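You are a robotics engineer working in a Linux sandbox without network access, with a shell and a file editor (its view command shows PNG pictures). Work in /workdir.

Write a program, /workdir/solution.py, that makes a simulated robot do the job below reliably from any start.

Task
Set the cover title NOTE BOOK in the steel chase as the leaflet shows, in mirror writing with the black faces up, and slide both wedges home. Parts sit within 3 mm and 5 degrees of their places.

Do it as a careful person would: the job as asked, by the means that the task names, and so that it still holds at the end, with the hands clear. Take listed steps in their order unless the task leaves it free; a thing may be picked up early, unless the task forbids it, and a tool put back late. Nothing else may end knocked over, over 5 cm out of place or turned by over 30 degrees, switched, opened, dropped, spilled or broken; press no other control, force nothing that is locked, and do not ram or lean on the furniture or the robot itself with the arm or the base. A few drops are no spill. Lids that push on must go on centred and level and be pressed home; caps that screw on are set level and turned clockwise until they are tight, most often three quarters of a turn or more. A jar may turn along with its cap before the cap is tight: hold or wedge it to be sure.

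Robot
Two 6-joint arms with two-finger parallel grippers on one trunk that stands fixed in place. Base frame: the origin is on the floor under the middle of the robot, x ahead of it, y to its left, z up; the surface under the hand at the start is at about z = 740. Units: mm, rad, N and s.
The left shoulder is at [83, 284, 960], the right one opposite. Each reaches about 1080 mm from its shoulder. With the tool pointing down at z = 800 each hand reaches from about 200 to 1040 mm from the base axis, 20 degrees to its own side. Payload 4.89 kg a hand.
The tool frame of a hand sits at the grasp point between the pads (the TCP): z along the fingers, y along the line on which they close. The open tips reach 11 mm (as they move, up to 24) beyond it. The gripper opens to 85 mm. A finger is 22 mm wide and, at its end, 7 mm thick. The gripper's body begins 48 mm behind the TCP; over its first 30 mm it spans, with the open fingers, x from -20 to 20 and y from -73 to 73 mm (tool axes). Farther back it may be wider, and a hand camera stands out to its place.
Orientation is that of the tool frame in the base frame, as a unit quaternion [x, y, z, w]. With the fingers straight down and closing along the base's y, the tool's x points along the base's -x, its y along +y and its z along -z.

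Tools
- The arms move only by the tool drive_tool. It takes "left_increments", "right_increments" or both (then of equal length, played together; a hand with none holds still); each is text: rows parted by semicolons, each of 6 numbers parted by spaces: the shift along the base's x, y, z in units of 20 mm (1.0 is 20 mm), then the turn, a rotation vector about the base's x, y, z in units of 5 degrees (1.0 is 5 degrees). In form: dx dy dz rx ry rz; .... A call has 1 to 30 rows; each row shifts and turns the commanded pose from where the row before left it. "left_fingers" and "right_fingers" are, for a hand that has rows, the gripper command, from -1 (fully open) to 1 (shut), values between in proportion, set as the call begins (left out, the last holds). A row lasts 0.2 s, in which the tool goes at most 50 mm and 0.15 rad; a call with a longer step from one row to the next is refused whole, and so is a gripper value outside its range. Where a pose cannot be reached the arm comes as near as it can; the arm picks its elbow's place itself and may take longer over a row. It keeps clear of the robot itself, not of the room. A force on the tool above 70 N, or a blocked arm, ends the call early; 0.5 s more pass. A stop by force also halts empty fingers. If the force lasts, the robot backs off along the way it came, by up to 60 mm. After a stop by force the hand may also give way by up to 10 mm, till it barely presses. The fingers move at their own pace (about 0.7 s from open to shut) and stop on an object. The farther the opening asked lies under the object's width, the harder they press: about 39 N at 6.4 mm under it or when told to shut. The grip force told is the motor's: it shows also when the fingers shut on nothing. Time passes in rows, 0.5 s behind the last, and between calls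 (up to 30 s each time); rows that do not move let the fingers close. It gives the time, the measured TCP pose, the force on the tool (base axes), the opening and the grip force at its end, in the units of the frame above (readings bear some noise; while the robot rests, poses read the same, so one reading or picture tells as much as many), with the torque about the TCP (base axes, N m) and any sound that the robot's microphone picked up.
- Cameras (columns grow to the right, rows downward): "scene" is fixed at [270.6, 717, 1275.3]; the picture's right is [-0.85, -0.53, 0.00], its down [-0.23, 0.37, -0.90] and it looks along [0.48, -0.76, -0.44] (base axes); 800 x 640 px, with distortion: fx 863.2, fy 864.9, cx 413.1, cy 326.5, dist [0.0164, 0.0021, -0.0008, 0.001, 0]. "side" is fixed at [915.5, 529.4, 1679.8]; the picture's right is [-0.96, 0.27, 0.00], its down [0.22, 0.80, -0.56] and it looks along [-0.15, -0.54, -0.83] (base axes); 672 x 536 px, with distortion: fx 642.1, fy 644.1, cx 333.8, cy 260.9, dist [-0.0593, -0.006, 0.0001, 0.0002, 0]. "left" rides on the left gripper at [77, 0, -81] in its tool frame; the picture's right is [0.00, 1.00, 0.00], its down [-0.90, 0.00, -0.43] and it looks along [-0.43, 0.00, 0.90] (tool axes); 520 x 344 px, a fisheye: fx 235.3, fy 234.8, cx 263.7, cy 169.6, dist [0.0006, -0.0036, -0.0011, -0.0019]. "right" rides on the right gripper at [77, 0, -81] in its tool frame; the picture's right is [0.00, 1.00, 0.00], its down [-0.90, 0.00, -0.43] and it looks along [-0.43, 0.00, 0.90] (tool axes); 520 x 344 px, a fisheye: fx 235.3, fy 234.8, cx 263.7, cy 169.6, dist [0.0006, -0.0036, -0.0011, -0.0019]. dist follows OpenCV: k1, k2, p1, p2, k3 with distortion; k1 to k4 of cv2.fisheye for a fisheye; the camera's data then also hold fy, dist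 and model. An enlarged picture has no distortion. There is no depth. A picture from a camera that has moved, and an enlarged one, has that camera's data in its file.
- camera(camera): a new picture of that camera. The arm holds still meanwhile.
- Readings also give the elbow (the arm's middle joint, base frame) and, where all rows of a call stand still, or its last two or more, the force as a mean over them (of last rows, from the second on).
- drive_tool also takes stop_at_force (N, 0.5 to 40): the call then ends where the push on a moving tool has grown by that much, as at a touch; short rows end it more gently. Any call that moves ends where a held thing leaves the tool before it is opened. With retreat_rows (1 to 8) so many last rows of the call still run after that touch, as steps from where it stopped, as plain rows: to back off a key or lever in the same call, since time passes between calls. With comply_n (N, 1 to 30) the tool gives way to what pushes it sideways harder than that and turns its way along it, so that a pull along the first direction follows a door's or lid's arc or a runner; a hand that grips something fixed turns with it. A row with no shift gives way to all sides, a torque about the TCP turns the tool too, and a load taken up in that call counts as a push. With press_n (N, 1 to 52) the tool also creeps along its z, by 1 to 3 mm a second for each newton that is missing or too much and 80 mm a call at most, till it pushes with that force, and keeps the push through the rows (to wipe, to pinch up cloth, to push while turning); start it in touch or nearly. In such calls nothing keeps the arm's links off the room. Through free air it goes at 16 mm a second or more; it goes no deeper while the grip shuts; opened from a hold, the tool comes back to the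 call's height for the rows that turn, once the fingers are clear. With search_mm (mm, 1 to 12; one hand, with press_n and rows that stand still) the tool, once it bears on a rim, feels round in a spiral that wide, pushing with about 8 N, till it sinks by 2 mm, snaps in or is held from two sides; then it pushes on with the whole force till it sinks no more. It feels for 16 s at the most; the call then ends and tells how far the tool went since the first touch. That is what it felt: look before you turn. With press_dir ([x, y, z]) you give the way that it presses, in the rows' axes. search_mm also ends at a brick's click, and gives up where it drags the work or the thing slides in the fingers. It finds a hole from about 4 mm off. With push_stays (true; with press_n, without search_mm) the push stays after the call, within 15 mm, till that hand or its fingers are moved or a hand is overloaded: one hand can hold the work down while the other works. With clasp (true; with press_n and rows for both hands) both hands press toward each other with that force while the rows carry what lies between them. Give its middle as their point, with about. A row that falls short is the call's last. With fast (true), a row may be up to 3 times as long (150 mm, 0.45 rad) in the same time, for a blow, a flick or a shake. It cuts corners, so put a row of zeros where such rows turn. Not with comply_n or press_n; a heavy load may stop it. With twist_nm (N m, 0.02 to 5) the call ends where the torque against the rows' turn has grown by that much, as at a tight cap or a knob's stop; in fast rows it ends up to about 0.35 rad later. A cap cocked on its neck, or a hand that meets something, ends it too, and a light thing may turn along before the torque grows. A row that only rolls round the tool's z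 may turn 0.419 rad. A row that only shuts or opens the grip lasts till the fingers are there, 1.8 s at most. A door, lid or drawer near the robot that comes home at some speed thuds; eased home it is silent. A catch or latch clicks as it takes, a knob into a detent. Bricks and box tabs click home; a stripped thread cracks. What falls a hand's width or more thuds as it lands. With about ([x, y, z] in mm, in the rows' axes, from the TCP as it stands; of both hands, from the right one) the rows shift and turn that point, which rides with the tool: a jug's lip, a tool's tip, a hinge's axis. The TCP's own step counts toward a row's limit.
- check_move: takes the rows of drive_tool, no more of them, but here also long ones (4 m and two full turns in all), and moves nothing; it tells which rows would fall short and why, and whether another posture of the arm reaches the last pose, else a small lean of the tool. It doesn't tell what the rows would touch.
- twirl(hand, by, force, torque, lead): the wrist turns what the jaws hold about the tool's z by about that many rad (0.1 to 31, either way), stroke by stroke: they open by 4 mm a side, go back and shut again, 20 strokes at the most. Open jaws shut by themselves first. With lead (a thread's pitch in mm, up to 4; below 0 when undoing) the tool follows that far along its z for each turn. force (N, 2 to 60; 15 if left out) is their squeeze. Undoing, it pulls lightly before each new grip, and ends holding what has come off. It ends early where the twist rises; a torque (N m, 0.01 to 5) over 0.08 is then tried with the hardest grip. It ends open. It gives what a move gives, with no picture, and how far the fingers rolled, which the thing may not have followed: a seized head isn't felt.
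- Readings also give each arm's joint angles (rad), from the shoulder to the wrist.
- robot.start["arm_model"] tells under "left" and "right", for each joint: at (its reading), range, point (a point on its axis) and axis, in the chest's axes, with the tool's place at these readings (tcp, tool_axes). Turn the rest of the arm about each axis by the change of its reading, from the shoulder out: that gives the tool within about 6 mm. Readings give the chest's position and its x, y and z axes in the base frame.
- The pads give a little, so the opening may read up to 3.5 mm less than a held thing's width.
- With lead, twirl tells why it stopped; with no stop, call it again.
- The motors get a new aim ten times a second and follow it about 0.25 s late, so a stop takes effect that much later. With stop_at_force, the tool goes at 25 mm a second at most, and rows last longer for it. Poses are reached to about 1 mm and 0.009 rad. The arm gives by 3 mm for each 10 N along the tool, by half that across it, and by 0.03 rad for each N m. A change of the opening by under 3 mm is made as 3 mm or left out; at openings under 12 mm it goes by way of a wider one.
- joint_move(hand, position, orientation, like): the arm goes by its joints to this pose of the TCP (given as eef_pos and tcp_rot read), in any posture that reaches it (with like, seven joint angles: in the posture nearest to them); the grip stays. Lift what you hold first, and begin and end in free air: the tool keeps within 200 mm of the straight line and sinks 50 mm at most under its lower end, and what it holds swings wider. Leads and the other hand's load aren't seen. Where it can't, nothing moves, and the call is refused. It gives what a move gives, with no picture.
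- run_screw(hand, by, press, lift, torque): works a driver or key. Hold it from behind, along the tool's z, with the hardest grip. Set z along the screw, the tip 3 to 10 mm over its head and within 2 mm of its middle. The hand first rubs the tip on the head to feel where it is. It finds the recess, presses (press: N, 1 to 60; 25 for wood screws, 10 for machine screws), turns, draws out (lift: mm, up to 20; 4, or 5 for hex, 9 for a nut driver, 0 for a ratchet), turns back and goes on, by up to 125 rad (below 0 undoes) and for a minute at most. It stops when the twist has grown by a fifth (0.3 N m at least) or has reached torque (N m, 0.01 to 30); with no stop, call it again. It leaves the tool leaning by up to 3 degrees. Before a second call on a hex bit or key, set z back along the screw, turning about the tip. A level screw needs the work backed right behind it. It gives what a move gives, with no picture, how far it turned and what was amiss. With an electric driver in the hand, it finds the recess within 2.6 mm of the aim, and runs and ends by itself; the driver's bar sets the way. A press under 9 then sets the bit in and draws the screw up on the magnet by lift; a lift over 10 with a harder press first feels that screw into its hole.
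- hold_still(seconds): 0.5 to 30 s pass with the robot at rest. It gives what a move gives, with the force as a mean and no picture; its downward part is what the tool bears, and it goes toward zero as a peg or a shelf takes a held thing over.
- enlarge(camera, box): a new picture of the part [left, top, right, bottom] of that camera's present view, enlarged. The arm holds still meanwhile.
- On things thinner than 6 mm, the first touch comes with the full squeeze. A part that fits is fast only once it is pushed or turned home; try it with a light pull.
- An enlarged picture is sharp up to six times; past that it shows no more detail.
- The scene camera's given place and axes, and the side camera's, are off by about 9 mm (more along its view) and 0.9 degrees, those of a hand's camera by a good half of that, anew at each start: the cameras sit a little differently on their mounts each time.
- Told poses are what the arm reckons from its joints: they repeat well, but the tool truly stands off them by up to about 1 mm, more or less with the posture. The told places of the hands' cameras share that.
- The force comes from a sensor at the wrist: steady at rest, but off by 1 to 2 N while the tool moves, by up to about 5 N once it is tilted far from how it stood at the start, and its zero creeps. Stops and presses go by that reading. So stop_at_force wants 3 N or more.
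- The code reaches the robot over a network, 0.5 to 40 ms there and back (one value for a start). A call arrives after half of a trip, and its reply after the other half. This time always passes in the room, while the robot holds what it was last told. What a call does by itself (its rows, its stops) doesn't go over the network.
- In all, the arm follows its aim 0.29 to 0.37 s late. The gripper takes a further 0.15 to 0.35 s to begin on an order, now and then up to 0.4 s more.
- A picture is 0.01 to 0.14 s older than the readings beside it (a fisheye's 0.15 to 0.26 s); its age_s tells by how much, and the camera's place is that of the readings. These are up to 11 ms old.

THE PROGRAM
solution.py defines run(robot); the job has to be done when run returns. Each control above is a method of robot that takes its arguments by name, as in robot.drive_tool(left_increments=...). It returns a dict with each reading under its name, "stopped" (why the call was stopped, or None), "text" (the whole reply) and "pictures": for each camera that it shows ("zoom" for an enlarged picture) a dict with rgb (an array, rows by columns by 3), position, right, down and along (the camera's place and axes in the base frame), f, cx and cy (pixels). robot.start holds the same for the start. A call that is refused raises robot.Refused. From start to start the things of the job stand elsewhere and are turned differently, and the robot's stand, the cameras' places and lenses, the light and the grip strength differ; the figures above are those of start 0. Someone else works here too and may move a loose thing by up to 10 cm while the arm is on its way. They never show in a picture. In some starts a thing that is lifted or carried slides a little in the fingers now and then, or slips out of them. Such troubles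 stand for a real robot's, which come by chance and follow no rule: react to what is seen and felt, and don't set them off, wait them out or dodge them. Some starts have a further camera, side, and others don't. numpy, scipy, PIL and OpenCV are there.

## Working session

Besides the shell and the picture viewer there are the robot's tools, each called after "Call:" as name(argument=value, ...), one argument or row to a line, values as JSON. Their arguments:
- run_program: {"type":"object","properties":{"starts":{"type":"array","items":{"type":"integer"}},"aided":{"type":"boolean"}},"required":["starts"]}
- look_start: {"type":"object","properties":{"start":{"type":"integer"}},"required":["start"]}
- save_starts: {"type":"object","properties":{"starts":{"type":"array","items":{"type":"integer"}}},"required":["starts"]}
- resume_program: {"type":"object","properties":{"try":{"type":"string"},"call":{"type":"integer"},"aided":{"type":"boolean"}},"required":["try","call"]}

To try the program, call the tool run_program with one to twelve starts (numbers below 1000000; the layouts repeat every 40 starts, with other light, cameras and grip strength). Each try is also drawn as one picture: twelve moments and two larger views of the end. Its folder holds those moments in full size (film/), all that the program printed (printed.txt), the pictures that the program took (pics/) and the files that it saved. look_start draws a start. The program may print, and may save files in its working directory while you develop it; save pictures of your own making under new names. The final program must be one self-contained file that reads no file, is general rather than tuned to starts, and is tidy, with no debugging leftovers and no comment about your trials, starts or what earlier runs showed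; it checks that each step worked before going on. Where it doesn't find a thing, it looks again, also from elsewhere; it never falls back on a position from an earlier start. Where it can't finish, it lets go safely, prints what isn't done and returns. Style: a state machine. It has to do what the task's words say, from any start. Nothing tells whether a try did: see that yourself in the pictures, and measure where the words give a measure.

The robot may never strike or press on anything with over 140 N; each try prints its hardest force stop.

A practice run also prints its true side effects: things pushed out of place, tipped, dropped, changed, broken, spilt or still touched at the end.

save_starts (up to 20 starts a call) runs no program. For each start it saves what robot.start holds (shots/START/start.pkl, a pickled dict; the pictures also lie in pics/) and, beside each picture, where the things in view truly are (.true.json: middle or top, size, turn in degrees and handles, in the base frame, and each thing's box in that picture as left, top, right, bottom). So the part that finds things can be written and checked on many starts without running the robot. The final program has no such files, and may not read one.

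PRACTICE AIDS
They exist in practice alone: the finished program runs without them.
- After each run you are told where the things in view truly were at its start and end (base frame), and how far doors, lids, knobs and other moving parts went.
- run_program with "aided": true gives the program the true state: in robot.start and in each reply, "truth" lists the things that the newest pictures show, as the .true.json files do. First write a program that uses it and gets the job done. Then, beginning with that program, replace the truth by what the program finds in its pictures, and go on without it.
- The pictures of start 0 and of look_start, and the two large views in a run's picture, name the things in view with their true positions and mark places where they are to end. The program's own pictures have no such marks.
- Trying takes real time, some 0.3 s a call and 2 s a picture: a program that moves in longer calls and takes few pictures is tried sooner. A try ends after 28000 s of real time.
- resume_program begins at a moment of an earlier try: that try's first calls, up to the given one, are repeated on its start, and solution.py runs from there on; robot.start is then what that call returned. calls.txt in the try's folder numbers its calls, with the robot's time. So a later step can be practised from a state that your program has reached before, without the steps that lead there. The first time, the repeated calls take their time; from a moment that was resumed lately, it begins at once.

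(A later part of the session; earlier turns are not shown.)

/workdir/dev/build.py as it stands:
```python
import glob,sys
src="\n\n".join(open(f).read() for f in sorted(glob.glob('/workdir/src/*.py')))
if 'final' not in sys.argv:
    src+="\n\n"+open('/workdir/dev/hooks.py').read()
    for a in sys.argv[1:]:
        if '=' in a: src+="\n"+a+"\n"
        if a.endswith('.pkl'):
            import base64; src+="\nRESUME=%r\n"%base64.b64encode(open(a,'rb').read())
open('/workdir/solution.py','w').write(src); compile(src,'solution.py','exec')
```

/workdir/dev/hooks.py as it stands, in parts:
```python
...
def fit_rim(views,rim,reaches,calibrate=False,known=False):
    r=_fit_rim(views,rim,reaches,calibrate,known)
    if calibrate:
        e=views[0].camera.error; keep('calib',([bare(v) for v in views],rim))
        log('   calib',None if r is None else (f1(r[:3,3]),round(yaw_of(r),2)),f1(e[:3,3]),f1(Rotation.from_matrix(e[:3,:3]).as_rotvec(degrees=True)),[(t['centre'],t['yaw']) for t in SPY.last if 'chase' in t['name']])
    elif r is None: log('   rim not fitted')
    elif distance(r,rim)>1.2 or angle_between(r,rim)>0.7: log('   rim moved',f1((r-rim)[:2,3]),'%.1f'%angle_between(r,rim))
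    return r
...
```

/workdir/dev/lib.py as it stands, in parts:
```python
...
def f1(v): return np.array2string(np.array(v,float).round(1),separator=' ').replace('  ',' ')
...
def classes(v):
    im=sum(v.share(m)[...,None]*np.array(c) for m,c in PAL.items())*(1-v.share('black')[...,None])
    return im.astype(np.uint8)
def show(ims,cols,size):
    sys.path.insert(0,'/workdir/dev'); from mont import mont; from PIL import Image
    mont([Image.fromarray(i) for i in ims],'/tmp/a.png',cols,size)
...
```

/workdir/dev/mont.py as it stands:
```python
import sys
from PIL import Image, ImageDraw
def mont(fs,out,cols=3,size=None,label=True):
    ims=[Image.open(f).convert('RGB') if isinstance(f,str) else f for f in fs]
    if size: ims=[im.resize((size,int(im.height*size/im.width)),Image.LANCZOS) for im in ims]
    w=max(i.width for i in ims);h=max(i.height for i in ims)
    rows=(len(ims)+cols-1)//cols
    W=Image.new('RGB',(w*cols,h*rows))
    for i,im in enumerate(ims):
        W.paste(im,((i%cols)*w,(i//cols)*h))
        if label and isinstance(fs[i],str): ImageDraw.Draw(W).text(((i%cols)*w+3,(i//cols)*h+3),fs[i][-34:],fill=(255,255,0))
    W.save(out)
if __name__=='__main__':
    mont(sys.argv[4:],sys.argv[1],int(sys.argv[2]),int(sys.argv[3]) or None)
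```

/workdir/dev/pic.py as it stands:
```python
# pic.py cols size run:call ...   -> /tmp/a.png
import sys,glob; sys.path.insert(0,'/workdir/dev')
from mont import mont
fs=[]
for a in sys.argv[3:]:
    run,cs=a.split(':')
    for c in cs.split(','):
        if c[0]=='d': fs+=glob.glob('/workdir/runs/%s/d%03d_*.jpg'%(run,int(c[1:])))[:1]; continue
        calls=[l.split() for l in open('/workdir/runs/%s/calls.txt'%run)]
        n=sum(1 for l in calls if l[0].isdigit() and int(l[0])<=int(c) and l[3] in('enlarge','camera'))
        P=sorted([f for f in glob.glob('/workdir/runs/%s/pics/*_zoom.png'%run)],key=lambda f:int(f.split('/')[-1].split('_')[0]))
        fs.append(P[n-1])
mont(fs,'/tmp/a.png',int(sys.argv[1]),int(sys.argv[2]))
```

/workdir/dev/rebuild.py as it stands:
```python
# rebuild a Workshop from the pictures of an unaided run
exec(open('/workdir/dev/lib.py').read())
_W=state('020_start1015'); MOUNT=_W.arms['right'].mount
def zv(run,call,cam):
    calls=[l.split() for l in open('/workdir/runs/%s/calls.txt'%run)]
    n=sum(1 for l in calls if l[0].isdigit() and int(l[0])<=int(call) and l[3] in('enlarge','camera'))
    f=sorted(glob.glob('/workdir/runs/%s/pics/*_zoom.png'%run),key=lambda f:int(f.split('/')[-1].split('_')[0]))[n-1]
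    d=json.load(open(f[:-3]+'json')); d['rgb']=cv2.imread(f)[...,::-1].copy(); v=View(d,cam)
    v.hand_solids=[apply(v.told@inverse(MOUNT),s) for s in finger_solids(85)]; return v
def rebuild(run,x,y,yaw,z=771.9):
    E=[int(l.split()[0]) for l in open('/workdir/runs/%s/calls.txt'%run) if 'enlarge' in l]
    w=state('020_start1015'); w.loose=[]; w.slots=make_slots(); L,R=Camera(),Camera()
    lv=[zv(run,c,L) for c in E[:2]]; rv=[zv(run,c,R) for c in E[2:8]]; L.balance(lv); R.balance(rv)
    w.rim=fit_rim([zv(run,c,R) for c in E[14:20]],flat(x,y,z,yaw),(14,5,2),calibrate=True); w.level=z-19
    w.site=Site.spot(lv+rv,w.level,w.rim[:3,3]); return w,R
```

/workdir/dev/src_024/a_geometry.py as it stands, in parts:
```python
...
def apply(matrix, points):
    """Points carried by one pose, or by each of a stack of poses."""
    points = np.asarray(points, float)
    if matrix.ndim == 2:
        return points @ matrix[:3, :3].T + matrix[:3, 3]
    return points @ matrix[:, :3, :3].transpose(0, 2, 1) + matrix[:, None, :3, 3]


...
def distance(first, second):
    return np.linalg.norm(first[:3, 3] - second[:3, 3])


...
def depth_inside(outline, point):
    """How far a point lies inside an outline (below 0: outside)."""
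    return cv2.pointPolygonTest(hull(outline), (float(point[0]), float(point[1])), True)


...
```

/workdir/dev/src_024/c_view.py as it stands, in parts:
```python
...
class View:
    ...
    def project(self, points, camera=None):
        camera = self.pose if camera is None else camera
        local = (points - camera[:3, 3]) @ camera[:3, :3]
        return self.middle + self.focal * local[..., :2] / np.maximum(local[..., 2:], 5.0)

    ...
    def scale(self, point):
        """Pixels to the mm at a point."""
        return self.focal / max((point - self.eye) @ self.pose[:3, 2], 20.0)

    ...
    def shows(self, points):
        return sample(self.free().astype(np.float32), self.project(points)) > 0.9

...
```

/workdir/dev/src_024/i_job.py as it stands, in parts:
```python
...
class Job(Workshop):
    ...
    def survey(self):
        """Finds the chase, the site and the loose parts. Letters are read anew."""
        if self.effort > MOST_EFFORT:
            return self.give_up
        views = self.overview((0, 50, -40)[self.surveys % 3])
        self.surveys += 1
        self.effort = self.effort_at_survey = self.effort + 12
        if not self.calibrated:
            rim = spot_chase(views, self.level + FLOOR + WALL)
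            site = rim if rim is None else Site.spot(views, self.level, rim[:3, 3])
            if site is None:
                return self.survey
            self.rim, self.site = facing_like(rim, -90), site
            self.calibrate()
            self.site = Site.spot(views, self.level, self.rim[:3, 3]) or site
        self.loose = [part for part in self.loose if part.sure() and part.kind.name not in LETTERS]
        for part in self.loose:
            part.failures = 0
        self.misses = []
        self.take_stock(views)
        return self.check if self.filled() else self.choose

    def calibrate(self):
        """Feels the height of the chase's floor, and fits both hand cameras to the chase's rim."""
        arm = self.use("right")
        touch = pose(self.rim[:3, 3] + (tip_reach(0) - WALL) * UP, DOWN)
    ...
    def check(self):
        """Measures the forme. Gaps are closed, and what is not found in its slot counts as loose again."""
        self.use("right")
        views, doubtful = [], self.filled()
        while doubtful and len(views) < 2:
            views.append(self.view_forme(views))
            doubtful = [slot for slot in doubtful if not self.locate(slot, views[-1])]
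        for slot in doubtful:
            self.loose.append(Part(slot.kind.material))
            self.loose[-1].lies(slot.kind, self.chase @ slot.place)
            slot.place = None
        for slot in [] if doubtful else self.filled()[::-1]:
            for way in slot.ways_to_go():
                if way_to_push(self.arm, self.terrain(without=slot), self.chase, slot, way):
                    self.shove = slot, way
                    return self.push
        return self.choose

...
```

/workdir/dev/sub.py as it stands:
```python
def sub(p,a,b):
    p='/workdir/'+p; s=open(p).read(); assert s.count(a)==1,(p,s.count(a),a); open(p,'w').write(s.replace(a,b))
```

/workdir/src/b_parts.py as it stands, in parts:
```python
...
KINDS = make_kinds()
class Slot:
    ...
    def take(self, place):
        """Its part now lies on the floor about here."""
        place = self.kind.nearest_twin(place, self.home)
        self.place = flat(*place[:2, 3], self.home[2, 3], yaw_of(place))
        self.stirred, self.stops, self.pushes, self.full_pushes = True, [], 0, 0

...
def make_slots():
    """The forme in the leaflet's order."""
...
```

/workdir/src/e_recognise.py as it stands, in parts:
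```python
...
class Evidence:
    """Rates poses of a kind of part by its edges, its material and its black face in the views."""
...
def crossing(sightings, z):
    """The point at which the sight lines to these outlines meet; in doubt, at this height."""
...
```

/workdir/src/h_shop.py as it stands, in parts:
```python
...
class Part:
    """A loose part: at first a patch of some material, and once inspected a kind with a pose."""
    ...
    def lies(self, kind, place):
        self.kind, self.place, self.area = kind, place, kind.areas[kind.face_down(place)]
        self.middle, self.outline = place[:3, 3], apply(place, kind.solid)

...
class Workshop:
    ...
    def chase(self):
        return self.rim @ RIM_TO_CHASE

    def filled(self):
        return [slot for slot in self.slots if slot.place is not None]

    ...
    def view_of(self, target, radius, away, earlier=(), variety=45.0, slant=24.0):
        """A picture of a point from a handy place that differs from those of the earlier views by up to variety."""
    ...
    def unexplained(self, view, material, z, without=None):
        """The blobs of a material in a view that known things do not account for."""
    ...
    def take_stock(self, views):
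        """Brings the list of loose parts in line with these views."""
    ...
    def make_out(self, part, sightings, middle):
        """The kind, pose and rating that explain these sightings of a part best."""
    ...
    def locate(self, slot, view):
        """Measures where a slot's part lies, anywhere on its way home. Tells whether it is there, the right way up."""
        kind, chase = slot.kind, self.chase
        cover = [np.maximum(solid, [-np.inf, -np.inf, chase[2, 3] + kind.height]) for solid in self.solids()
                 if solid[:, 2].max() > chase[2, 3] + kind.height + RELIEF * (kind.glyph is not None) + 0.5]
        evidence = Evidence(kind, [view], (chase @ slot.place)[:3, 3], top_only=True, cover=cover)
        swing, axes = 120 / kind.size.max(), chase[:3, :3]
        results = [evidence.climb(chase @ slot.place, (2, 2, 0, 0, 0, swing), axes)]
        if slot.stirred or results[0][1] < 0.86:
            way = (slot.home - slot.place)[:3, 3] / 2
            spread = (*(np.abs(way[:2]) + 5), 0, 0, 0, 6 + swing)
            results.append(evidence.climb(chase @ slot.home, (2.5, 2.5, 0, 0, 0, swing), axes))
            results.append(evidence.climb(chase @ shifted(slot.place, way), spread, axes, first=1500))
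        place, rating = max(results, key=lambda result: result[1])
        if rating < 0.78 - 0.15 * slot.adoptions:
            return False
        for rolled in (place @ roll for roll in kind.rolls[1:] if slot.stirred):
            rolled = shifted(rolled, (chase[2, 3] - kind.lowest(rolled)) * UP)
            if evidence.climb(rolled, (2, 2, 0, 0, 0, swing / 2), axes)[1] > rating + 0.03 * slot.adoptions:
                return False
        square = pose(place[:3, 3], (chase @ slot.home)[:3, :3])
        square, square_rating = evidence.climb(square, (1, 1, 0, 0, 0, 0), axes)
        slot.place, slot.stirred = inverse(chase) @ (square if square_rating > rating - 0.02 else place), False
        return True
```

Call:
run_program(
  starts=[2006,2007,2008,2009,2010,2011],
)

```text
start 2006: the program ran to its end; ended at 1249 s after 574 calls; force stops 0; side effects: none; picture: runs/026_start2006/film.png
truly, at the start (base frame, mm): steel chase middle [681.0, -170.0, 761.0], turned -90.0 degrees; long beech bar middle [849.0, -505.0, 761.0], turned -170.0 degrees; short beech block middle [566.0, -318.0, 761.0], turned 50.0 degrees; lead spacer middle [586.0, 103.0, 761.0], turned -123.0 degrees; brass letter e middle [907.0, 82.0, 753.0], turned 105.0 degrees; brass letter t middle [811.0, 68.0, 764.0], turned 107.0 degrees; brass letter o middle [758.0, 167.0, 764.0], turned 170.0 degrees; brass letter n middle [539.0, -240.0, 753.0], turned -147.0 degrees; lead spacer middle [713.0, 103.0, 761.0], turned 88.0 degrees; brass letter k middle [775.0, -316.0, 764.0], turned -170.0 degrees; brass letter o middle [674.0, 207.0, 764.0], turned 135.0 degrees; brass letter o middle [536.0, 197.0, 751.0], turned -24.0 degrees; brass letter b middle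 [766.0, 101.0, 764.0], turned -144.0 degrees; brass line rule middle [808.0, -458.0, 764.0], turned -179.0 degrees; short tapered stick middle [651.0, -356.0, 761.0], turned 18.0 degrees; long tapered stick middle [797.0, -397.0, 761.0], turned 3.0 degrees
truly, at the end (base frame, mm): steel chase middle [681.0, -170.0, 761.0], turned -90.0 degrees; long beech bar middle [736.0, -151.0, 768.0], turned 90.0 degrees; short beech block middle [697.0, -99.0, 768.0], turned 90.0 degrees; lead spacer middle [680.0, -123.0, 768.0], turned -90.0 degrees; brass letter e middle [714.0, -140.0, 771.0], turned -90.0 degrees; brass letter t middle [714.0, -159.0, 771.0], turned -90.0 degrees; brass letter o middle [714.0, -180.0, 771.0], turned 90.0 degrees; brass letter n middle [714.0, -205.0, 771.0], turned -90.0 degrees; lead spacer middle [714.0, -123.0, 768.0], turned 90.0 degrees; brass letter k middle [680.0, -143.0, 771.0], turned -90.0 degrees; brass letter o middle [680.0, -166.0, 771.0], turned -90.0 degrees; brass letter o middle [680.0, -188.0, 771.0], turned -90.0 degrees; brass letter b middle [680.0, -208.0, 771.0], turned -90.0 degrees; brass line rule middle [697.0, -165.0, 771.0], turned -90.0 degrees; short tapered stick middle [707.0, -228.0, 768.0], turned -90.0 degrees; long tapered stick middle [647.0, -151.0, 768.0], turned -90.0 degrees
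Trouble in step carry: the part slipped out of the fingers
Trouble in step carry: the part slipped out of the fingers
Trouble in step pick: the part slipped out of the fingers
The forme is set and locked.

start 2007: the program ran to its end; ended at 1590 s after 728 calls; force stops 0; side effects: none; picture: runs/026_start2007/film.png
truly, at the start (base frame, mm): steel chase middle [715.0, -55.0, 761.0], turned 87.0 degrees; long beech bar middle [881.0, -310.0, 761.0], turned -90.0 degrees; short beech block middle [591.0, -335.0, 755.0], turned -162.0 degrees; lead spacer middle [594.0, 140.0, 749.0], turned 176.0 degrees; brass letter e middle [880.0, 214.0, 764.0], turned -69.0 degrees; brass letter t middle [961.0, 206.0, 753.0], turned 99.0 degrees; brass letter o middle [756.0, 85.0, 764.0], turned 69.0 degrees; brass letter n middle [582.0, 206.0, 753.0], turned -67.0 degrees; lead spacer middle [823.0, 265.0, 761.0], turned 3.0 degrees; brass letter k middle [860.0, 29.0, 764.0], turned 45.0 degrees; brass letter o middle [871.0, 263.0, 764.0], turned -81.0 degrees; brass letter o middle [573.0, -107.0, 752.0], turned -150.0 degrees; brass letter b middle [837.0, 184.0, 764.0], turned -73.0 degrees; brass line rule middle [927.0, -392.0, 764.0], turned 81.0 degrees; short tapered stick middle [663.0, -225.0, 761.0], turned 101.0 degrees; long tapered stick middle [762.0, -393.0, 761.0], turned -3.0 degrees
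truly, at the end (base frame, mm): steel chase middle [715.0, -55.0, 761.0], turned 87.0 degrees; long beech bar middle [771.0, -39.0, 768.0], turned 87.0 degrees; short beech block middle [735.0, 14.0, 768.0], turned -93.0 degrees; lead spacer middle [750.0, -10.0, 768.0], turned -93.0 degrees; brass letter e middle [749.0, -27.0, 771.0], turned -93.0 degrees; brass letter t middle [748.0, -46.0, 771.0], turned -93.0 degrees; brass letter o middle [747.0, -67.0, 771.0], turned 87.0 degrees; brass letter n middle [746.0, -91.0, 771.0], turned 87.0 degrees; lead spacer middle [716.0, -8.0, 768.0], turned 87.0 degrees; brass letter k middle [715.0, -28.0, 771.0], turned -93.0 degrees; brass letter o middle [713.0, -73.0, 771.0], turned 87.0 degrees; brass letter o middle [714.0, -51.0, 771.0], turned -93.0 degrees; brass letter b middle [712.0, -94.0, 771.0], turned -93.0 degrees; brass line rule middle [731.0, -52.0, 771.0], turned 87.0 degrees; short tapered stick middle [738.0, -115.0, 768.0], turned -93.0 degrees; long tapered stick middle [682.0, -34.0, 768.0], turned -93.0 degrees
Trouble in step pick: the part slipped out of the fingers
Trouble in step pick: the part slipped out of the fingers
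Trouble in step pick: the fingers did not close on the part
Trouble in step carry: the part slipped out of the fingers
Trouble in step carry: the part slipped out of the fingers
Trouble in step carry: the part slipped out of the fingers
Trouble in step carry: the part slipped out of the fingers
The forme is set and locked.

start 2008: the program ran to its end; ended at 1191 s after 537 calls; force stops 0; side effects: none; picture: runs/026_start2008/film.png
truly, at the start (base frame, mm): steel chase middle [681.0, -70.0, 761.0], turned -90.0 degrees; long beech bar middle [861.0, -362.0, 761.0], turned -60.0 degrees; short beech block middle [657.0, -252.0, 761.0], turned -177.0 degrees; lead spacer middle [522.0, 138.0, 749.0], turned -163.0 degrees; brass letter e middle [685.0, 159.0, 764.0], turned 119.0 degrees; brass letter t middle [668.0, 61.0, 764.0], turned -163.0 degrees; brass letter o middle [828.0, 243.0, 764.0], turned -175.0 degrees; brass letter n middle [625.0, 67.0, 764.0], turned -4.0 degrees; lead spacer middle [674.0, 285.0, 761.0], turned 65.0 degrees; brass letter k middle [777.0, 64.0, 764.0], turned -76.0 degrees; brass letter o middle [873.0, 255.0, 764.0], turned 174.0 degrees; brass letter o middle [569.0, -144.0, 764.0], turned 4.0 degrees; brass letter b middle [792.0, 310.0, 764.0], turned 160.0 degrees; brass line rule middle [771.0, -310.0, 764.0], turned -90.0 degrees; short tapered stick middle [568.0, -291.0, 761.0], turned -4.0 degrees; long tapered stick middle [681.0, -415.0, 761.0], turned 59.0 degrees
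truly, at the end (base frame, mm): steel chase middle [681.0, -70.0, 761.0], turned -90.0 degrees; long beech bar middle [736.0, -52.0, 768.0], turned 90.0 degrees; short beech block middle [697.0, 0.0, 768.0], turned 90.0 degrees; lead spacer middle [713.0, -23.0, 768.0], turned -90.0 degrees; brass letter e middle [713.0, -40.0, 771.0], turned -90.0 degrees; brass letter t middle [713.0, -59.0, 771.0], turned -90.0 degrees; brass letter o middle [680.0, -66.0, 771.0], turned 90.0 degrees; brass letter n middle [713.0, -105.0, 771.0], turned -90.0 degrees; lead spacer middle [680.0, -23.0, 768.0], turned -90.0 degrees; brass letter k middle [680.0, -43.0, 771.0], turned -90.0 degrees; brass letter o middle [680.0, -88.0, 771.0], turned -90.0 degrees; brass letter o middle [713.0, -81.0, 771.0], turned -90.0 degrees; brass letter b middle [680.0, -109.0, 771.0], turned -90.0 degrees; brass line rule middle [697.0, -66.0, 771.0], turned -90.0 degrees; short tapered stick middle [707.0, -129.0, 768.0], turned -90.0 degrees; long tapered stick middle [647.0, -51.0, 768.0], turned -90.0 degrees
Trouble in step pick: the part slipped out of the fingers
The long stick has slid in the fingers.
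The forme is set and locked.

start 2009: the program ran to its end; ended at 1295 s after 618 calls; force stops 0; side effects: none; picture: runs/026_start2009/film.png
truly, at the start (base frame, mm): steel chase middle [731.0, -70.0, 761.0], turned -90.0 degrees; long beech bar middle [855.0, -414.0, 761.0], turned -8.0 degrees; short beech block middle [617.0, -260.0, 761.0], turned -67.0 degrees; lead spacer middle [591.0, 95.0, 749.0], turned 119.0 degrees; brass letter e middle [887.0, 225.0, 764.0], turned 71.0 degrees; brass letter t middle [743.0, 179.0, 764.0], turned 127.0 degrees; brass letter o middle [808.0, 313.0, 764.0], turned 107.0 degrees; brass letter n middle [674.0, 265.0, 764.0], turned -55.0 degrees; lead spacer middle [754.0, 310.0, 761.0], turned -153.0 degrees; brass letter k middle [903.0, -89.0, 764.0], turned -54.0 degrees; brass letter o middle [866.0, 169.0, 764.0], turned -163.0 degrees; brass letter o middle [588.0, -180.0, 752.0], turned -18.0 degrees; brass letter b middle [829.0, 232.0, 764.0], turned -49.0 degrees; brass line rule middle [848.0, -327.0, 764.0], turned 8.0 degrees; short tapered stick middle [608.0, -329.0, 760.0], turned 65.0 degrees; long tapered stick middle [761.0, -310.0, 761.0], turned -90.0 degrees
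truly, at the end (base frame, mm): steel chase middle [731.0, -70.0, 761.0], turned -90.0 degrees; long beech bar middle [786.0, -52.0, 768.0], turned 90.0 degrees; short beech block middle [747.0, 0.0, 768.0], turned -90.0 degrees; lead spacer middle [730.0, -23.0, 768.0], turned 90.0 degrees; brass letter e middle [764.0, -41.0, 771.0], turned -90.0 degrees; brass letter t middle [764.0, -60.0, 771.0], turned -90.0 degrees; brass letter o middle [730.0, -88.0, 771.0], turned 90.0 degrees; brass letter n middle [763.0, -105.0, 771.0], turned 90.0 degrees; lead spacer middle [764.0, -23.0, 768.0], turned -90.0 degrees; brass letter k middle [730.0, -44.0, 771.0], turned -90.0 degrees; brass letter o middle [730.0, -66.0, 771.0], turned -90.0 degrees; brass letter o middle [764.0, -81.0, 771.0], turned 90.0 degrees; brass letter b middle [730.0, -109.0, 771.0], turned -90.0 degrees; brass line rule middle [747.0, -66.0, 771.0], turned 90.0 degrees; short tapered stick middle [757.0, -129.0, 768.0], turned -90.0 degrees; long tapered stick middle [697.0, -51.0, 768.0], turned -90.0 degrees
Trouble in step pick: the fingers did not close on the part
Trouble in step pick: the fingers did not close on the part
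Trouble in step carry: the part slipped out of the fingers
The long stick has slid in the fingers.
The forme is set and locked.

start 2010: the program ran to its end; ended at 1436 s after 640 calls; force stops 0; side effects: none; picture: runs/026_start2010/film.png
truly, at the start (base frame, mm): steel chase middle [731.0, -70.0, 761.0], turned -90.0 degrees; long beech bar middle [918.0, -377.0, 761.0], turned -88.0 degrees; short beech block middle [583.0, -307.0, 755.0], turned -145.0 degrees; lead spacer middle [693.0, 250.0, 761.0], turned -40.0 degrees; brass letter e middle [758.0, 171.0, 764.0], turned 33.0 degrees; brass letter t middle [794.0, 254.0, 764.0], turned -80.0 degrees; brass letter o middle [802.0, 205.0, 764.0], turned 151.0 degrees; brass letter n middle [587.0, -47.0, 752.0], turned 57.0 degrees; lead spacer middle [827.0, 318.0, 761.0], turned -85.0 degrees; brass letter k middle [776.0, 92.0, 764.0], turned -168.0 degrees; brass letter o middle [889.0, 261.0, 764.0], turned 137.0 degrees; brass letter o middle [639.0, 269.0, 764.0], turned 39.0 degrees; brass letter b middle [945.0, 216.0, 758.0], turned 52.0 degrees; brass line rule middle [821.0, -310.0, 764.0], turned -90.0 degrees; short tapered stick middle [668.0, -283.0, 761.0], turned -141.0 degrees; long tapered stick middle [727.0, -417.0, 761.0], turned -13.0 degrees
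truly, at the end (base frame, mm): steel chase middle [731.0, -69.0, 761.0], turned -90.0 degrees; long beech bar middle [786.0, -51.0, 768.0], turned 90.0 degrees; short beech block middle [747.0, 1.0, 768.0], turned 90.0 degrees; lead spacer middle [764.0, -23.0, 768.0], turned -90.0 degrees; brass letter e middle [764.0, -40.0, 771.0], turned -90.0 degrees; brass letter t middle [764.0, -59.0, 771.0], turned -90.0 degrees; brass letter o middle [764.0, -80.0, 771.0], turned 90.0 degrees; brass letter n middle [764.0, -105.0, 771.0], turned 90.0 degrees; lead spacer middle [730.0, -23.0, 768.0], turned 90.0 degrees; brass letter k middle [730.0, -43.0, 771.0], turned -90.0 degrees; brass letter o middle [730.0, -88.0, 771.0], turned 90.0 degrees; brass letter o middle [730.0, -66.0, 771.0], turned -90.0 degrees; brass letter b middle [730.0, -108.0, 771.0], turned -90.0 degrees; brass line rule middle [747.0, -66.0, 771.0], turned 90.0 degrees; short tapered stick middle [757.0, -128.0, 768.0], turned -90.0 degrees; long tapered stick middle [697.0, -50.0, 768.0], turned -90.0 degrees
Trouble in step pick: the fingers did not close on the part
The forme is set and locked.

start 2011: the program ran to its end; ended at 1838 s after 950 calls; force stops 0; side effects: none; picture: runs/026_start2011/film.png
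truly, at the start (base frame, mm): steel chase middle [781.0, -220.0, 761.0], turned -90.0 degrees; long beech bar middle [957.0, -541.0, 761.0], turned 157.0 degrees; short beech block middle [637.0, -293.0, 749.0], turned -176.0 degrees; lead spacer middle [753.0, 19.0, 761.0], turned 18.0 degrees; brass letter e middle [960.0, 76.0, 764.0], turned -113.0 degrees; brass letter t middle [852.0, 16.0, 764.0], turned -116.0 degrees; brass letter o middle [880.0, 94.0, 764.0], turned 148.0 degrees; brass letter n middle [634.0, 66.0, 752.0], turned -127.0 degrees; lead spacer middle [779.0, 172.0, 761.0], turned 89.0 degrees; brass letter k middle [882.0, -26.0, 764.0], turned 100.0 degrees; brass letter o middle [812.0, -84.0, 764.0], turned 25.0 degrees; brass letter o middle [674.0, -87.0, 764.0], turned -96.0 degrees; brass letter b middle [814.0, 81.0, 764.0], turned 145.0 degrees; brass line rule middle [871.0, -460.0, 764.0], turned -90.0 degrees; short tapered stick middle [709.0, -536.0, 761.0], turned -106.0 degrees; long tapered stick middle [810.0, -460.0, 761.0], turned -90.0 degrees
truly, at the end (base frame, mm): steel chase middle [781.0, -220.0, 761.0], turned -90.0 degrees; long beech bar middle [836.0, -202.0, 768.0], turned -90.0 degrees; short beech block middle [797.0, -150.0, 768.0], turned -90.0 degrees; lead spacer middle [813.0, -173.0, 768.0], turned -90.0 degrees; brass letter e middle [813.0, -191.0, 771.0], turned -90.0 degrees; brass letter t middle [813.0, -210.0, 771.0], turned -90.0 degrees; brass letter o middle [780.0, -238.0, 771.0], turned -90.0 degrees; brass letter n middle [813.0, -255.0, 771.0], turned -90.0 degrees; lead spacer middle [780.0, -173.0, 768.0], turned -90.0 degrees; brass letter k middle [780.0, -194.0, 771.0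], turned -90.0 degrees; brass letter o middle [813.0, -231.0, 771.0], turned -90.0 degrees; brass letter o middle [780.0, -216.0, 771.0], turned -90.0 degrees; brass letter b middle [780.0, -259.0, 771.0], turned -90.0 degrees; brass line rule middle [797.0, -215.0, 771.0], turned 90.0 degrees; short tapered stick middle [807.0, -280.0, 768.0], turned -90.0 degrees; long tapered stick middle [811.0, -460.0, 761.0], turned -90.0 degrees
Not done: spacer, long stick, wedge, wedge
```

```bash
cd /workdir; awk '{printf "%s", ($4=="enlarge"?" "$1"*":".")}' runs/026_start2011/calls.txt | cut -c880-1800 | fold -w 200
```

```text
...... 451*. 453*..... 459*............ 472*.. 475*. 477*...... 484*............ 497*. 499*. 501*. 503*. 505*..... 511*............ 524*. 526*. 528*. 530*. 532*. 534*. 536*..... 542*. 544*. 546*. 548*
. 550*. 552*. 554*. 556*. 558*. 560*. 562*. 564*. 566*.. 569*. 571*. 573*.. 576*. 578*. 580*. 582*. 584*. 586*. 588*. 590*. 592*. 594*.. 597*. 599*. 601*.. 604*. 606*. 608*. 610*. 612*. 614*. 616*. 61
8*. 620*. 622*. 624*. 626*. 628*. 630*. 632*.. 635*. 637*. 639*.. 642*. 644*. 646*.. 649*. 651*.. 654*. 656*. 658*. 660*. 662*. 664*. 666*. 668*. 670*. 672*. 674*. 676*. 678*. 680*. 682*. 684*. 686*. 
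688*. 690*. 692*.. 695*. 697*. 699*. 701*. 703*.. 706*. 708*. 710*. 712*. 714*. 716*. 718*. 720*. 722*.. 725*. 727*. 729*. 731*.. 734*. 736*. 738*.. 741*. 743*. 745*. 747*. 749*. 751*. 753*. 755*.. 75
8*.. 761*. 763*.. 766*.. 769*. 771*. 773*.. 776*. 778*. 780*. 782*. 784*. 786*. 788*. 790*.. 793*. 795*. 797*. 799*. 801*
```

```bash
cd /workdir; python3 dev/pic.py 5 310 026_start2011:497,524,526,528,530,532,534,536,542,544,546,548,550,552,554
```

```text
(no output)
```

View /tmp/a.png

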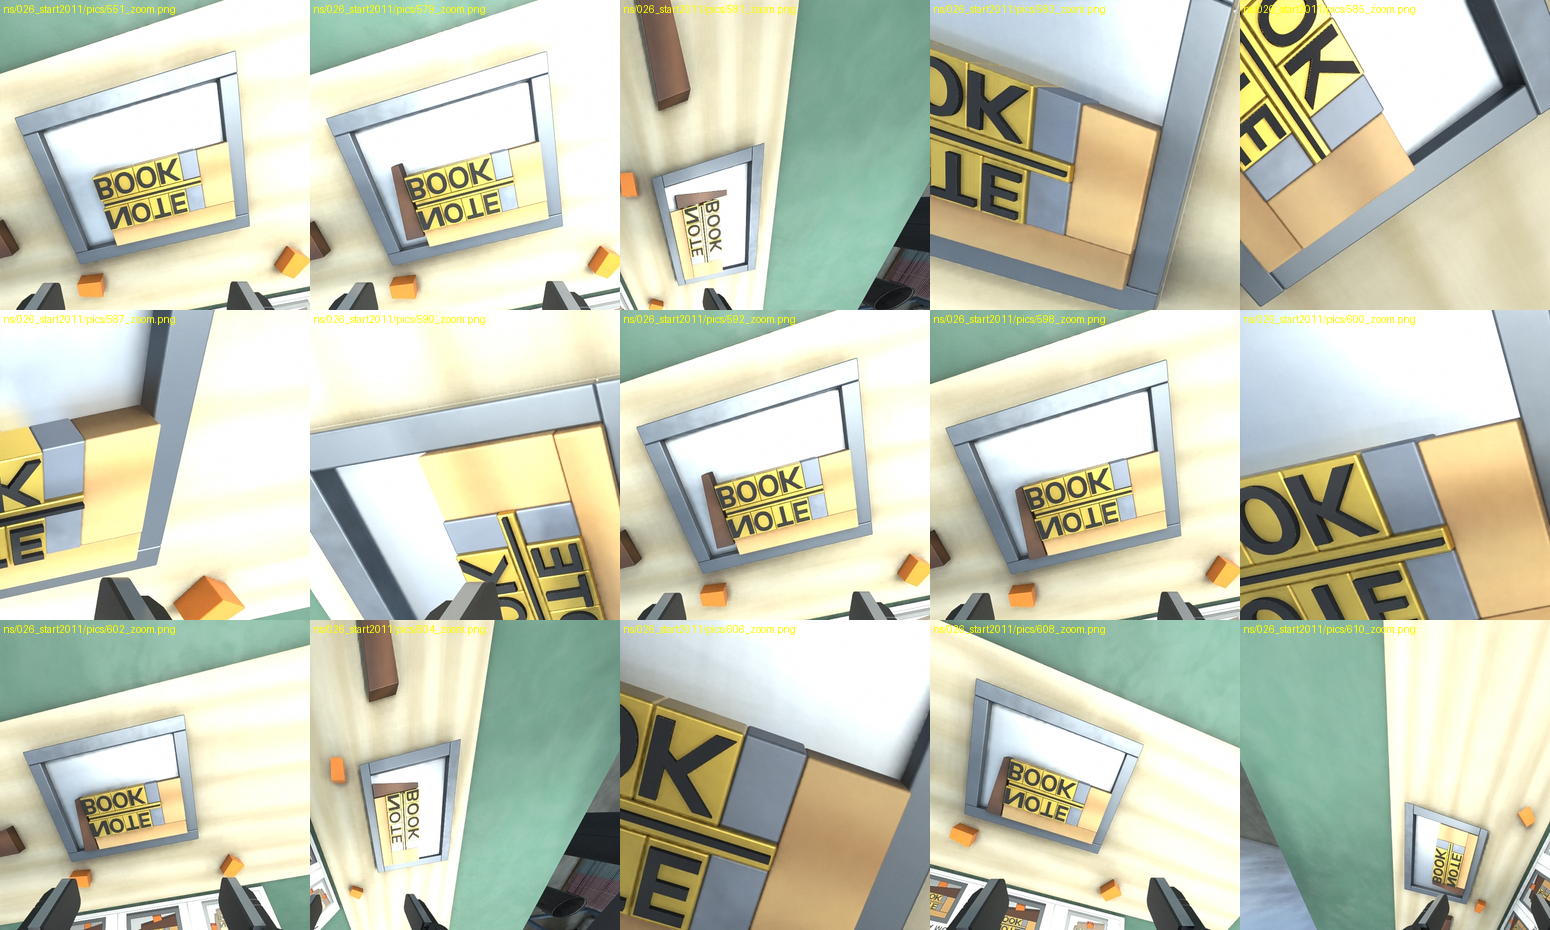

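```bash
cd /workdir; export OMP_NUM_THREADS=1 OPENBLAS_NUM_THREADS=1; cat > dev/t_glare.py <<'EOF'
exec(open('/workdir/dev/rebuild.py').read())
run='026_start2011'; w,R=rebuild(run,781,-220,-90); print(f1(w.rim[:3,3]),R.board_colour)
_climb=Evidence.climb; BEST=[0]
def climb(s,*a,**k):
    P,r=_climb(s,*a,**k); BEST[0]=max(BEST[0],r); return P,r
Evidence.climb=climb
ims=[]
for c in (497,524,526,536,542):
    v=zv(run,c,R); w.slots=make_slots()
    for s in w.slots[:13]: s.place=s.home
    rim=fit_rim([v],w.rim,(5,2)); out=[]
    for s in w.slots[:13]:
        BEST[0]=0; ok=w.locate(s,v); out.append('%s%s %.0f'%('' if ok else '!',s.kind.name[:2],100*BEST[0]))
    print(c,rim is not None,' '.join(out),'clipped %.2f'%(v.rgb.min(axis=2)>250).mean())
    if c in(524,526): ims+=[v.rgb,classes(v)]
K=KINDS['spacer']
for calls in ((528,530,532,534),(544,),(550,)):
    w.slots=make_slots()
    for s in w.slots[:13]: s.place=s.home
    part=Part('lead'); part.lies(K,w.chase@w.slots[8].home); w.slots[8].place=None; w.loose=[part]; S=[]; middle=part.middle
    for c in calls:
        v=zv(run,c,R); found=w.unexplained(v,'lead',middle[2],without=part)
        d=[depth_inside(b[0],v.project(middle))/v.scale(middle) for b in found]; print(c,'blob depths',f1(d),end=' ')
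        if d and max(d)>-15:
            S.append((v,found[np.argmax(d)][0])); middle=crossing(S,middle[2])
        if len(S)>1: k,P,r=w.make_out(part,S,middle); print('r%.2f'%r,f1((P-part.place)[:3,3]),end='')
        print(' | locate-like %.2f'%Evidence(K,[v],part.middle,top_only=True).climb(part.place,(2,2,0,0,0,4))[1])
show(ims,4,390)
EOF
python3 dev/t_glare.py
```

```text
[ 780.2 -219.9 771.9] [ 0.01661825 -0.13982487  5.475218  ]
497 True ba 90 !bl 78 sp 86 E 93 T 94 O 94 N 92 ru 93 sp 85 K 95 O 95 O 95 B 94 clipped 0.21
524 True !ba 78 !bl 59 sp 81 E 92 T 93 O 93 N 91 ru 92 !sp 73 K 94 O 94 O 94 B 92 clipped 0.35
526 True ba 81 !bl 52 !sp 51 !E 64 !T 68 !O 71 !N 75 !ru 39 !sp 48 !K 57 !O 63 !O 61 !B 67 clipped 0.05
536 True ba 90 !bl 77 sp 86 E 93 T 93 O 94 N 91 ru 93 sp 84 K 95 O 96 O 95 B 92 clipped 0.21
542 True ba 93 bl 86 sp 87 E 93 T 94 O 94 N 91 ru 92 sp 86 K 96 O 96 O 95 B 92 clipped 0.13
528 blob depths []  | locate-like 0.95
530 blob depths []  | locate-like 0.98
532 blob depths [ -76.4 -57.7 -57.  -93.4 -104.3 -59.6]  | locate-like 0.99
534 blob depths [-80. -91. -77.1]  | locate-like 0.95
544 blob depths []  | locate-like 0.99
550 blob depths []  | locate-like 0.98
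```

View /tmp/a.png

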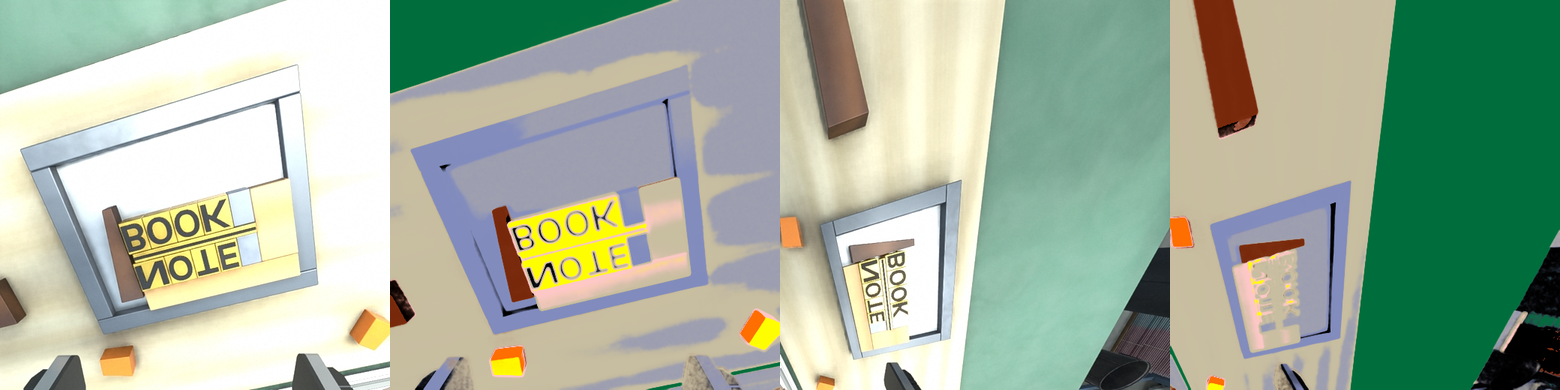

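```bash
cd /workdir; export OMP_NUM_THREADS=1 OPENBLAS_NUM_THREADS=1; python3 - <<'EOF'
import sys; sys.path.insert(0,'dev')
from sub import sub
sub('src/h_shop.py','''        if rating < 0.78 - 0.15 * slot.adoptions:
''','''        if rating < 0.78 - 0.15 * slot.adoptions or view.shows(apply(place, kind.corners[:4])).sum() < 3:
''')
s=open('/workdir/src/h_shop.py').read()
open('/workdir/src/h_shop.py','w').write(s+'''
    def locate_closely(self, slot):
        """Like locate, in up to two views from close by: glare can wash a part out in one view."""
        middle = apply(self.chase, (slot.place + slot.home)[:3, 3] / 2)
        radius, views = (slot.kind.size.max() + distance(slot.place, slot.home)) / 2 + 28, []
        while len(views) < 2:
            views.append(self.view_of(middle, radius, 140 + 0.8 * radius, views))
            if self.locate(slot, views[-1]):
                return True
        return False
''')
sub('src/i_job.py','''        for slot in doubtful:
            self.loose.append''','''        doubtful = [slot for slot in doubtful if not self.locate_closely(slot)]
        for slot in doubtful:
            self.loose.append''')
sub('src/i_job.py','''        self.take_stock(views)
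        return self.check if self.filled() else self.choose
''','''        self.take_stock(views)
        for slot in self.slots[:self.most_filled]:
            if slot.place is None:
                slot.take(slot.home)
        return self.check if self.filled() else self.choose
''')
sub('src/i_job.py','''"""Finds the chase, the site and the loose parts. Letters are read anew."""''','''"""Finds the chase, the site and the loose parts. Letters are read anew, and emptied slots checked anew."""''')
EOF
awk 'length>120' src/*.py
cat > dev/t_close.py <<'EOF'
exec(open('/workdir/dev/rebuild.py').read())
def go(run,w,cam,n,i,calls):
    out=[]
    for c in calls:
        w.slots=make_slots()
        for s in w.slots[:n]: s.place=s.home
        w.slots[i].stirred=True; out.append((c,w.locate(w.slots[i],zv(run,c,cam))))
    print(run,'slot',i,out)
w,R=rebuild('026_start2011',781,-220,-90); go('026_start2011',w,R,13,8,(528,530,532,534,544,550)); go('026_start2011',w,R,13,1,(528,530,532,534))
w,R=rebuild('024_start2003',731,-170,-90); go('025_start2003',w,R,3,2,(13,15)); print('empty:'); go('025_start2003',w,R,3,2,(21,23)); go('024_start2003',w,R,3,2,(95,))
EOF
head -3 runs/025_start2003/calls.txt; python3 dev/t_close.py
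```

```text
1 2.1 s drive_tool
2 4.4 s drive_tool
3 6.5 s drive_tool
026_start2011 slot 8 [(528, True), (530, True), (532, True), (534, True), (544, True), (550, True)]
026_start2011 slot 1 [(528, True), (530, True), (532, True), (534, True)]
025_start2003 slot 2 [(13, False), (15, False)]
empty:
025_start2003 slot 2 [(21, False), (23, False)]
024_start2003 slot 2 [(95, False)]
```

Call:
save_starts(
  starts=[2011,3000,3001,3002,3003,3004,3005,3006,3007,3008,3009,3010,3011,3012,3013,3014,3015,3016,3017,3018],
)

```text
shots/2011: start.pkl, pics/000_scene.true.json, pics/000_right.true.json, pics/000_left.true.json, pics/000_side.true.json
shots/3000: start.pkl, pics/000_scene.true.json, pics/000_right.true.json, pics/000_left.true.json, pics/000_side.true.json
shots/3001: start.pkl, pics/000_scene.true.json, pics/000_right.true.json, pics/000_left.true.json, pics/000_side.true.json
shots/3002: start.pkl, pics/000_scene.true.json, pics/000_right.true.json, pics/000_left.true.json, pics/000_side.true.json
shots/3003: start.pkl, pics/000_scene.true.json, pics/000_right.true.json, pics/000_left.true.json, pics/000_side.true.json
shots/3004: start.pkl, pics/000_scene.true.json, pics/000_right.true.json, pics/000_left.true.json, pics/000_side.true.json
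shots/3005: start.pkl, pics/000_scene.true.json, pics/000_right.true.json, pics/000_left.true.json, pics/000_side.true.json
shots/3006: start.pkl, pics/000_scene.true.json, pics/000_right.true.json, pics/000_left.true.json, pics/000_side.true.json
shots/3007: start.pkl, pics/000_scene.true.json, pics/000_right.true.json, pics/000_left.true.json, pics/000_side.true.json
shots/3008: start.pkl, pics/000_scene.true.json, pics/000_right.true.json, pics/000_left.true.json, pics/000_side.true.json
shots/3009: start.pkl, pics/000_scene.true.json, pics/000_right.true.json, pics/000_left.true.json, pics/000_side.true.json
shots/3010: start.pkl, pics/000_scene.true.json, pics/000_right.true.json, pics/000_left.true.json, pics/000_side.true.json
shots/3011: start.pkl, pics/000_scene.true.json, pics/000_right.true.json, pics/000_left.true.json, pics/000_side.true.json
shots/3012: start.pkl, pics/000_scene.true.json, pics/000_right.true.json, pics/000_left.true.json, pics/000_side.true.json
shots/3013: start.pkl, pics/000_scene.true.json, pics/000_right.true.json, pics/000_left.true.json, pics/000_side.true.json
shots/3014: start.pkl, pics/000_scene.true.json, pics/000_right.true.json, pics/000_left.true.json, pics/000_side.true.json
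shots/3015: start.pkl, pics/000_scene.true.json, pics/000_right.true.json, pics/000_left.true.json, pics/000_side.true.json
shots/3016: start.pkl, pics/000_scene.true.json, pics/000_right.true.json, pics/000_left.true.json, pics/000_side.true.json
shots/3017: start.pkl, pics/000_scene.true.json, pics/000_right.true.json, pics/000_left.true.json, pics/000_side.true.json
shots/3018: start.pkl, pics/000_scene.true.json, pics/000_right.true.json, pics/000_left.true.json, pics/000_side.true.json
```

```bash
cd /workdir; cat > dev/bright.py <<'EOF'
import glob,cv2,numpy as np,sys
def st(f):
    im=cv2.imread(f); m=im.max(axis=2); m=m[m>8]; return (m>250).mean(),np.percentile(m,90)
R=[]
for d in glob.glob('/workdir/shots/*'):
    R.append((d.split('/')[-1],*[st(d+'/pics/000_%s.png'%h) for h in('right','left')]))
R.sort(key=lambda r:-r[1][1]-100*r[1][0]); P=lambda r:'%s R%.2f/%d L%.2f/%d'%(r[0],*r[1],*r[2])
print('shots bright',[P(r) for r in R[:6]]); print('shots dark',[P(r) for r in R[-3:]])
R=[]
for d in glob.glob('/workdir/runs/0[12]*_start*'):
    fs=sorted(glob.glob(d+'/pics/*_zoom.png'))
    if len(fs)<90: continue
    R.append((d.split('/')[-1],np.mean([st(f)[0] for f in fs[2:20:3]]),np.mean([st(f)[1] for f in fs[2:20:3]])))
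R.sort(key=lambda r:-r[1]); print(len(R),['%s %.2f/%d'%r for r in R[:6]]); R.sort(key=lambda r:r[2]); print(['%s %.2f/%d'%r for r in R[:3]])
EOF
python3 dev/bright.py; python3 dev/build.py
```

```text
shots bright ['2011 R0.23/255 L0.10/250', '3010 R0.19/255 L0.00/206', '7 R0.09/248 L0.00/195', '19 R0.07/240 L0.16/255', '3012 R0.05/237 L0.02/238', '5 R0.02/234 L0.03/222']
shots dark ['29 R0.00/162 L0.00/187', '36 R0.00/157 L0.00/180', '3018 R0.00/147 L0.00/181']
85 ['026_start2011 0.20/246', '016_start28 0.13/226', '013_start5 0.03/219', '017_start164 0.03/216', '016_start19 0.03/224', '017_start205 0.02/211']
['019_start917 0.00/150', '016_start74 0.00/154', '017_start453 0.00/154']
```

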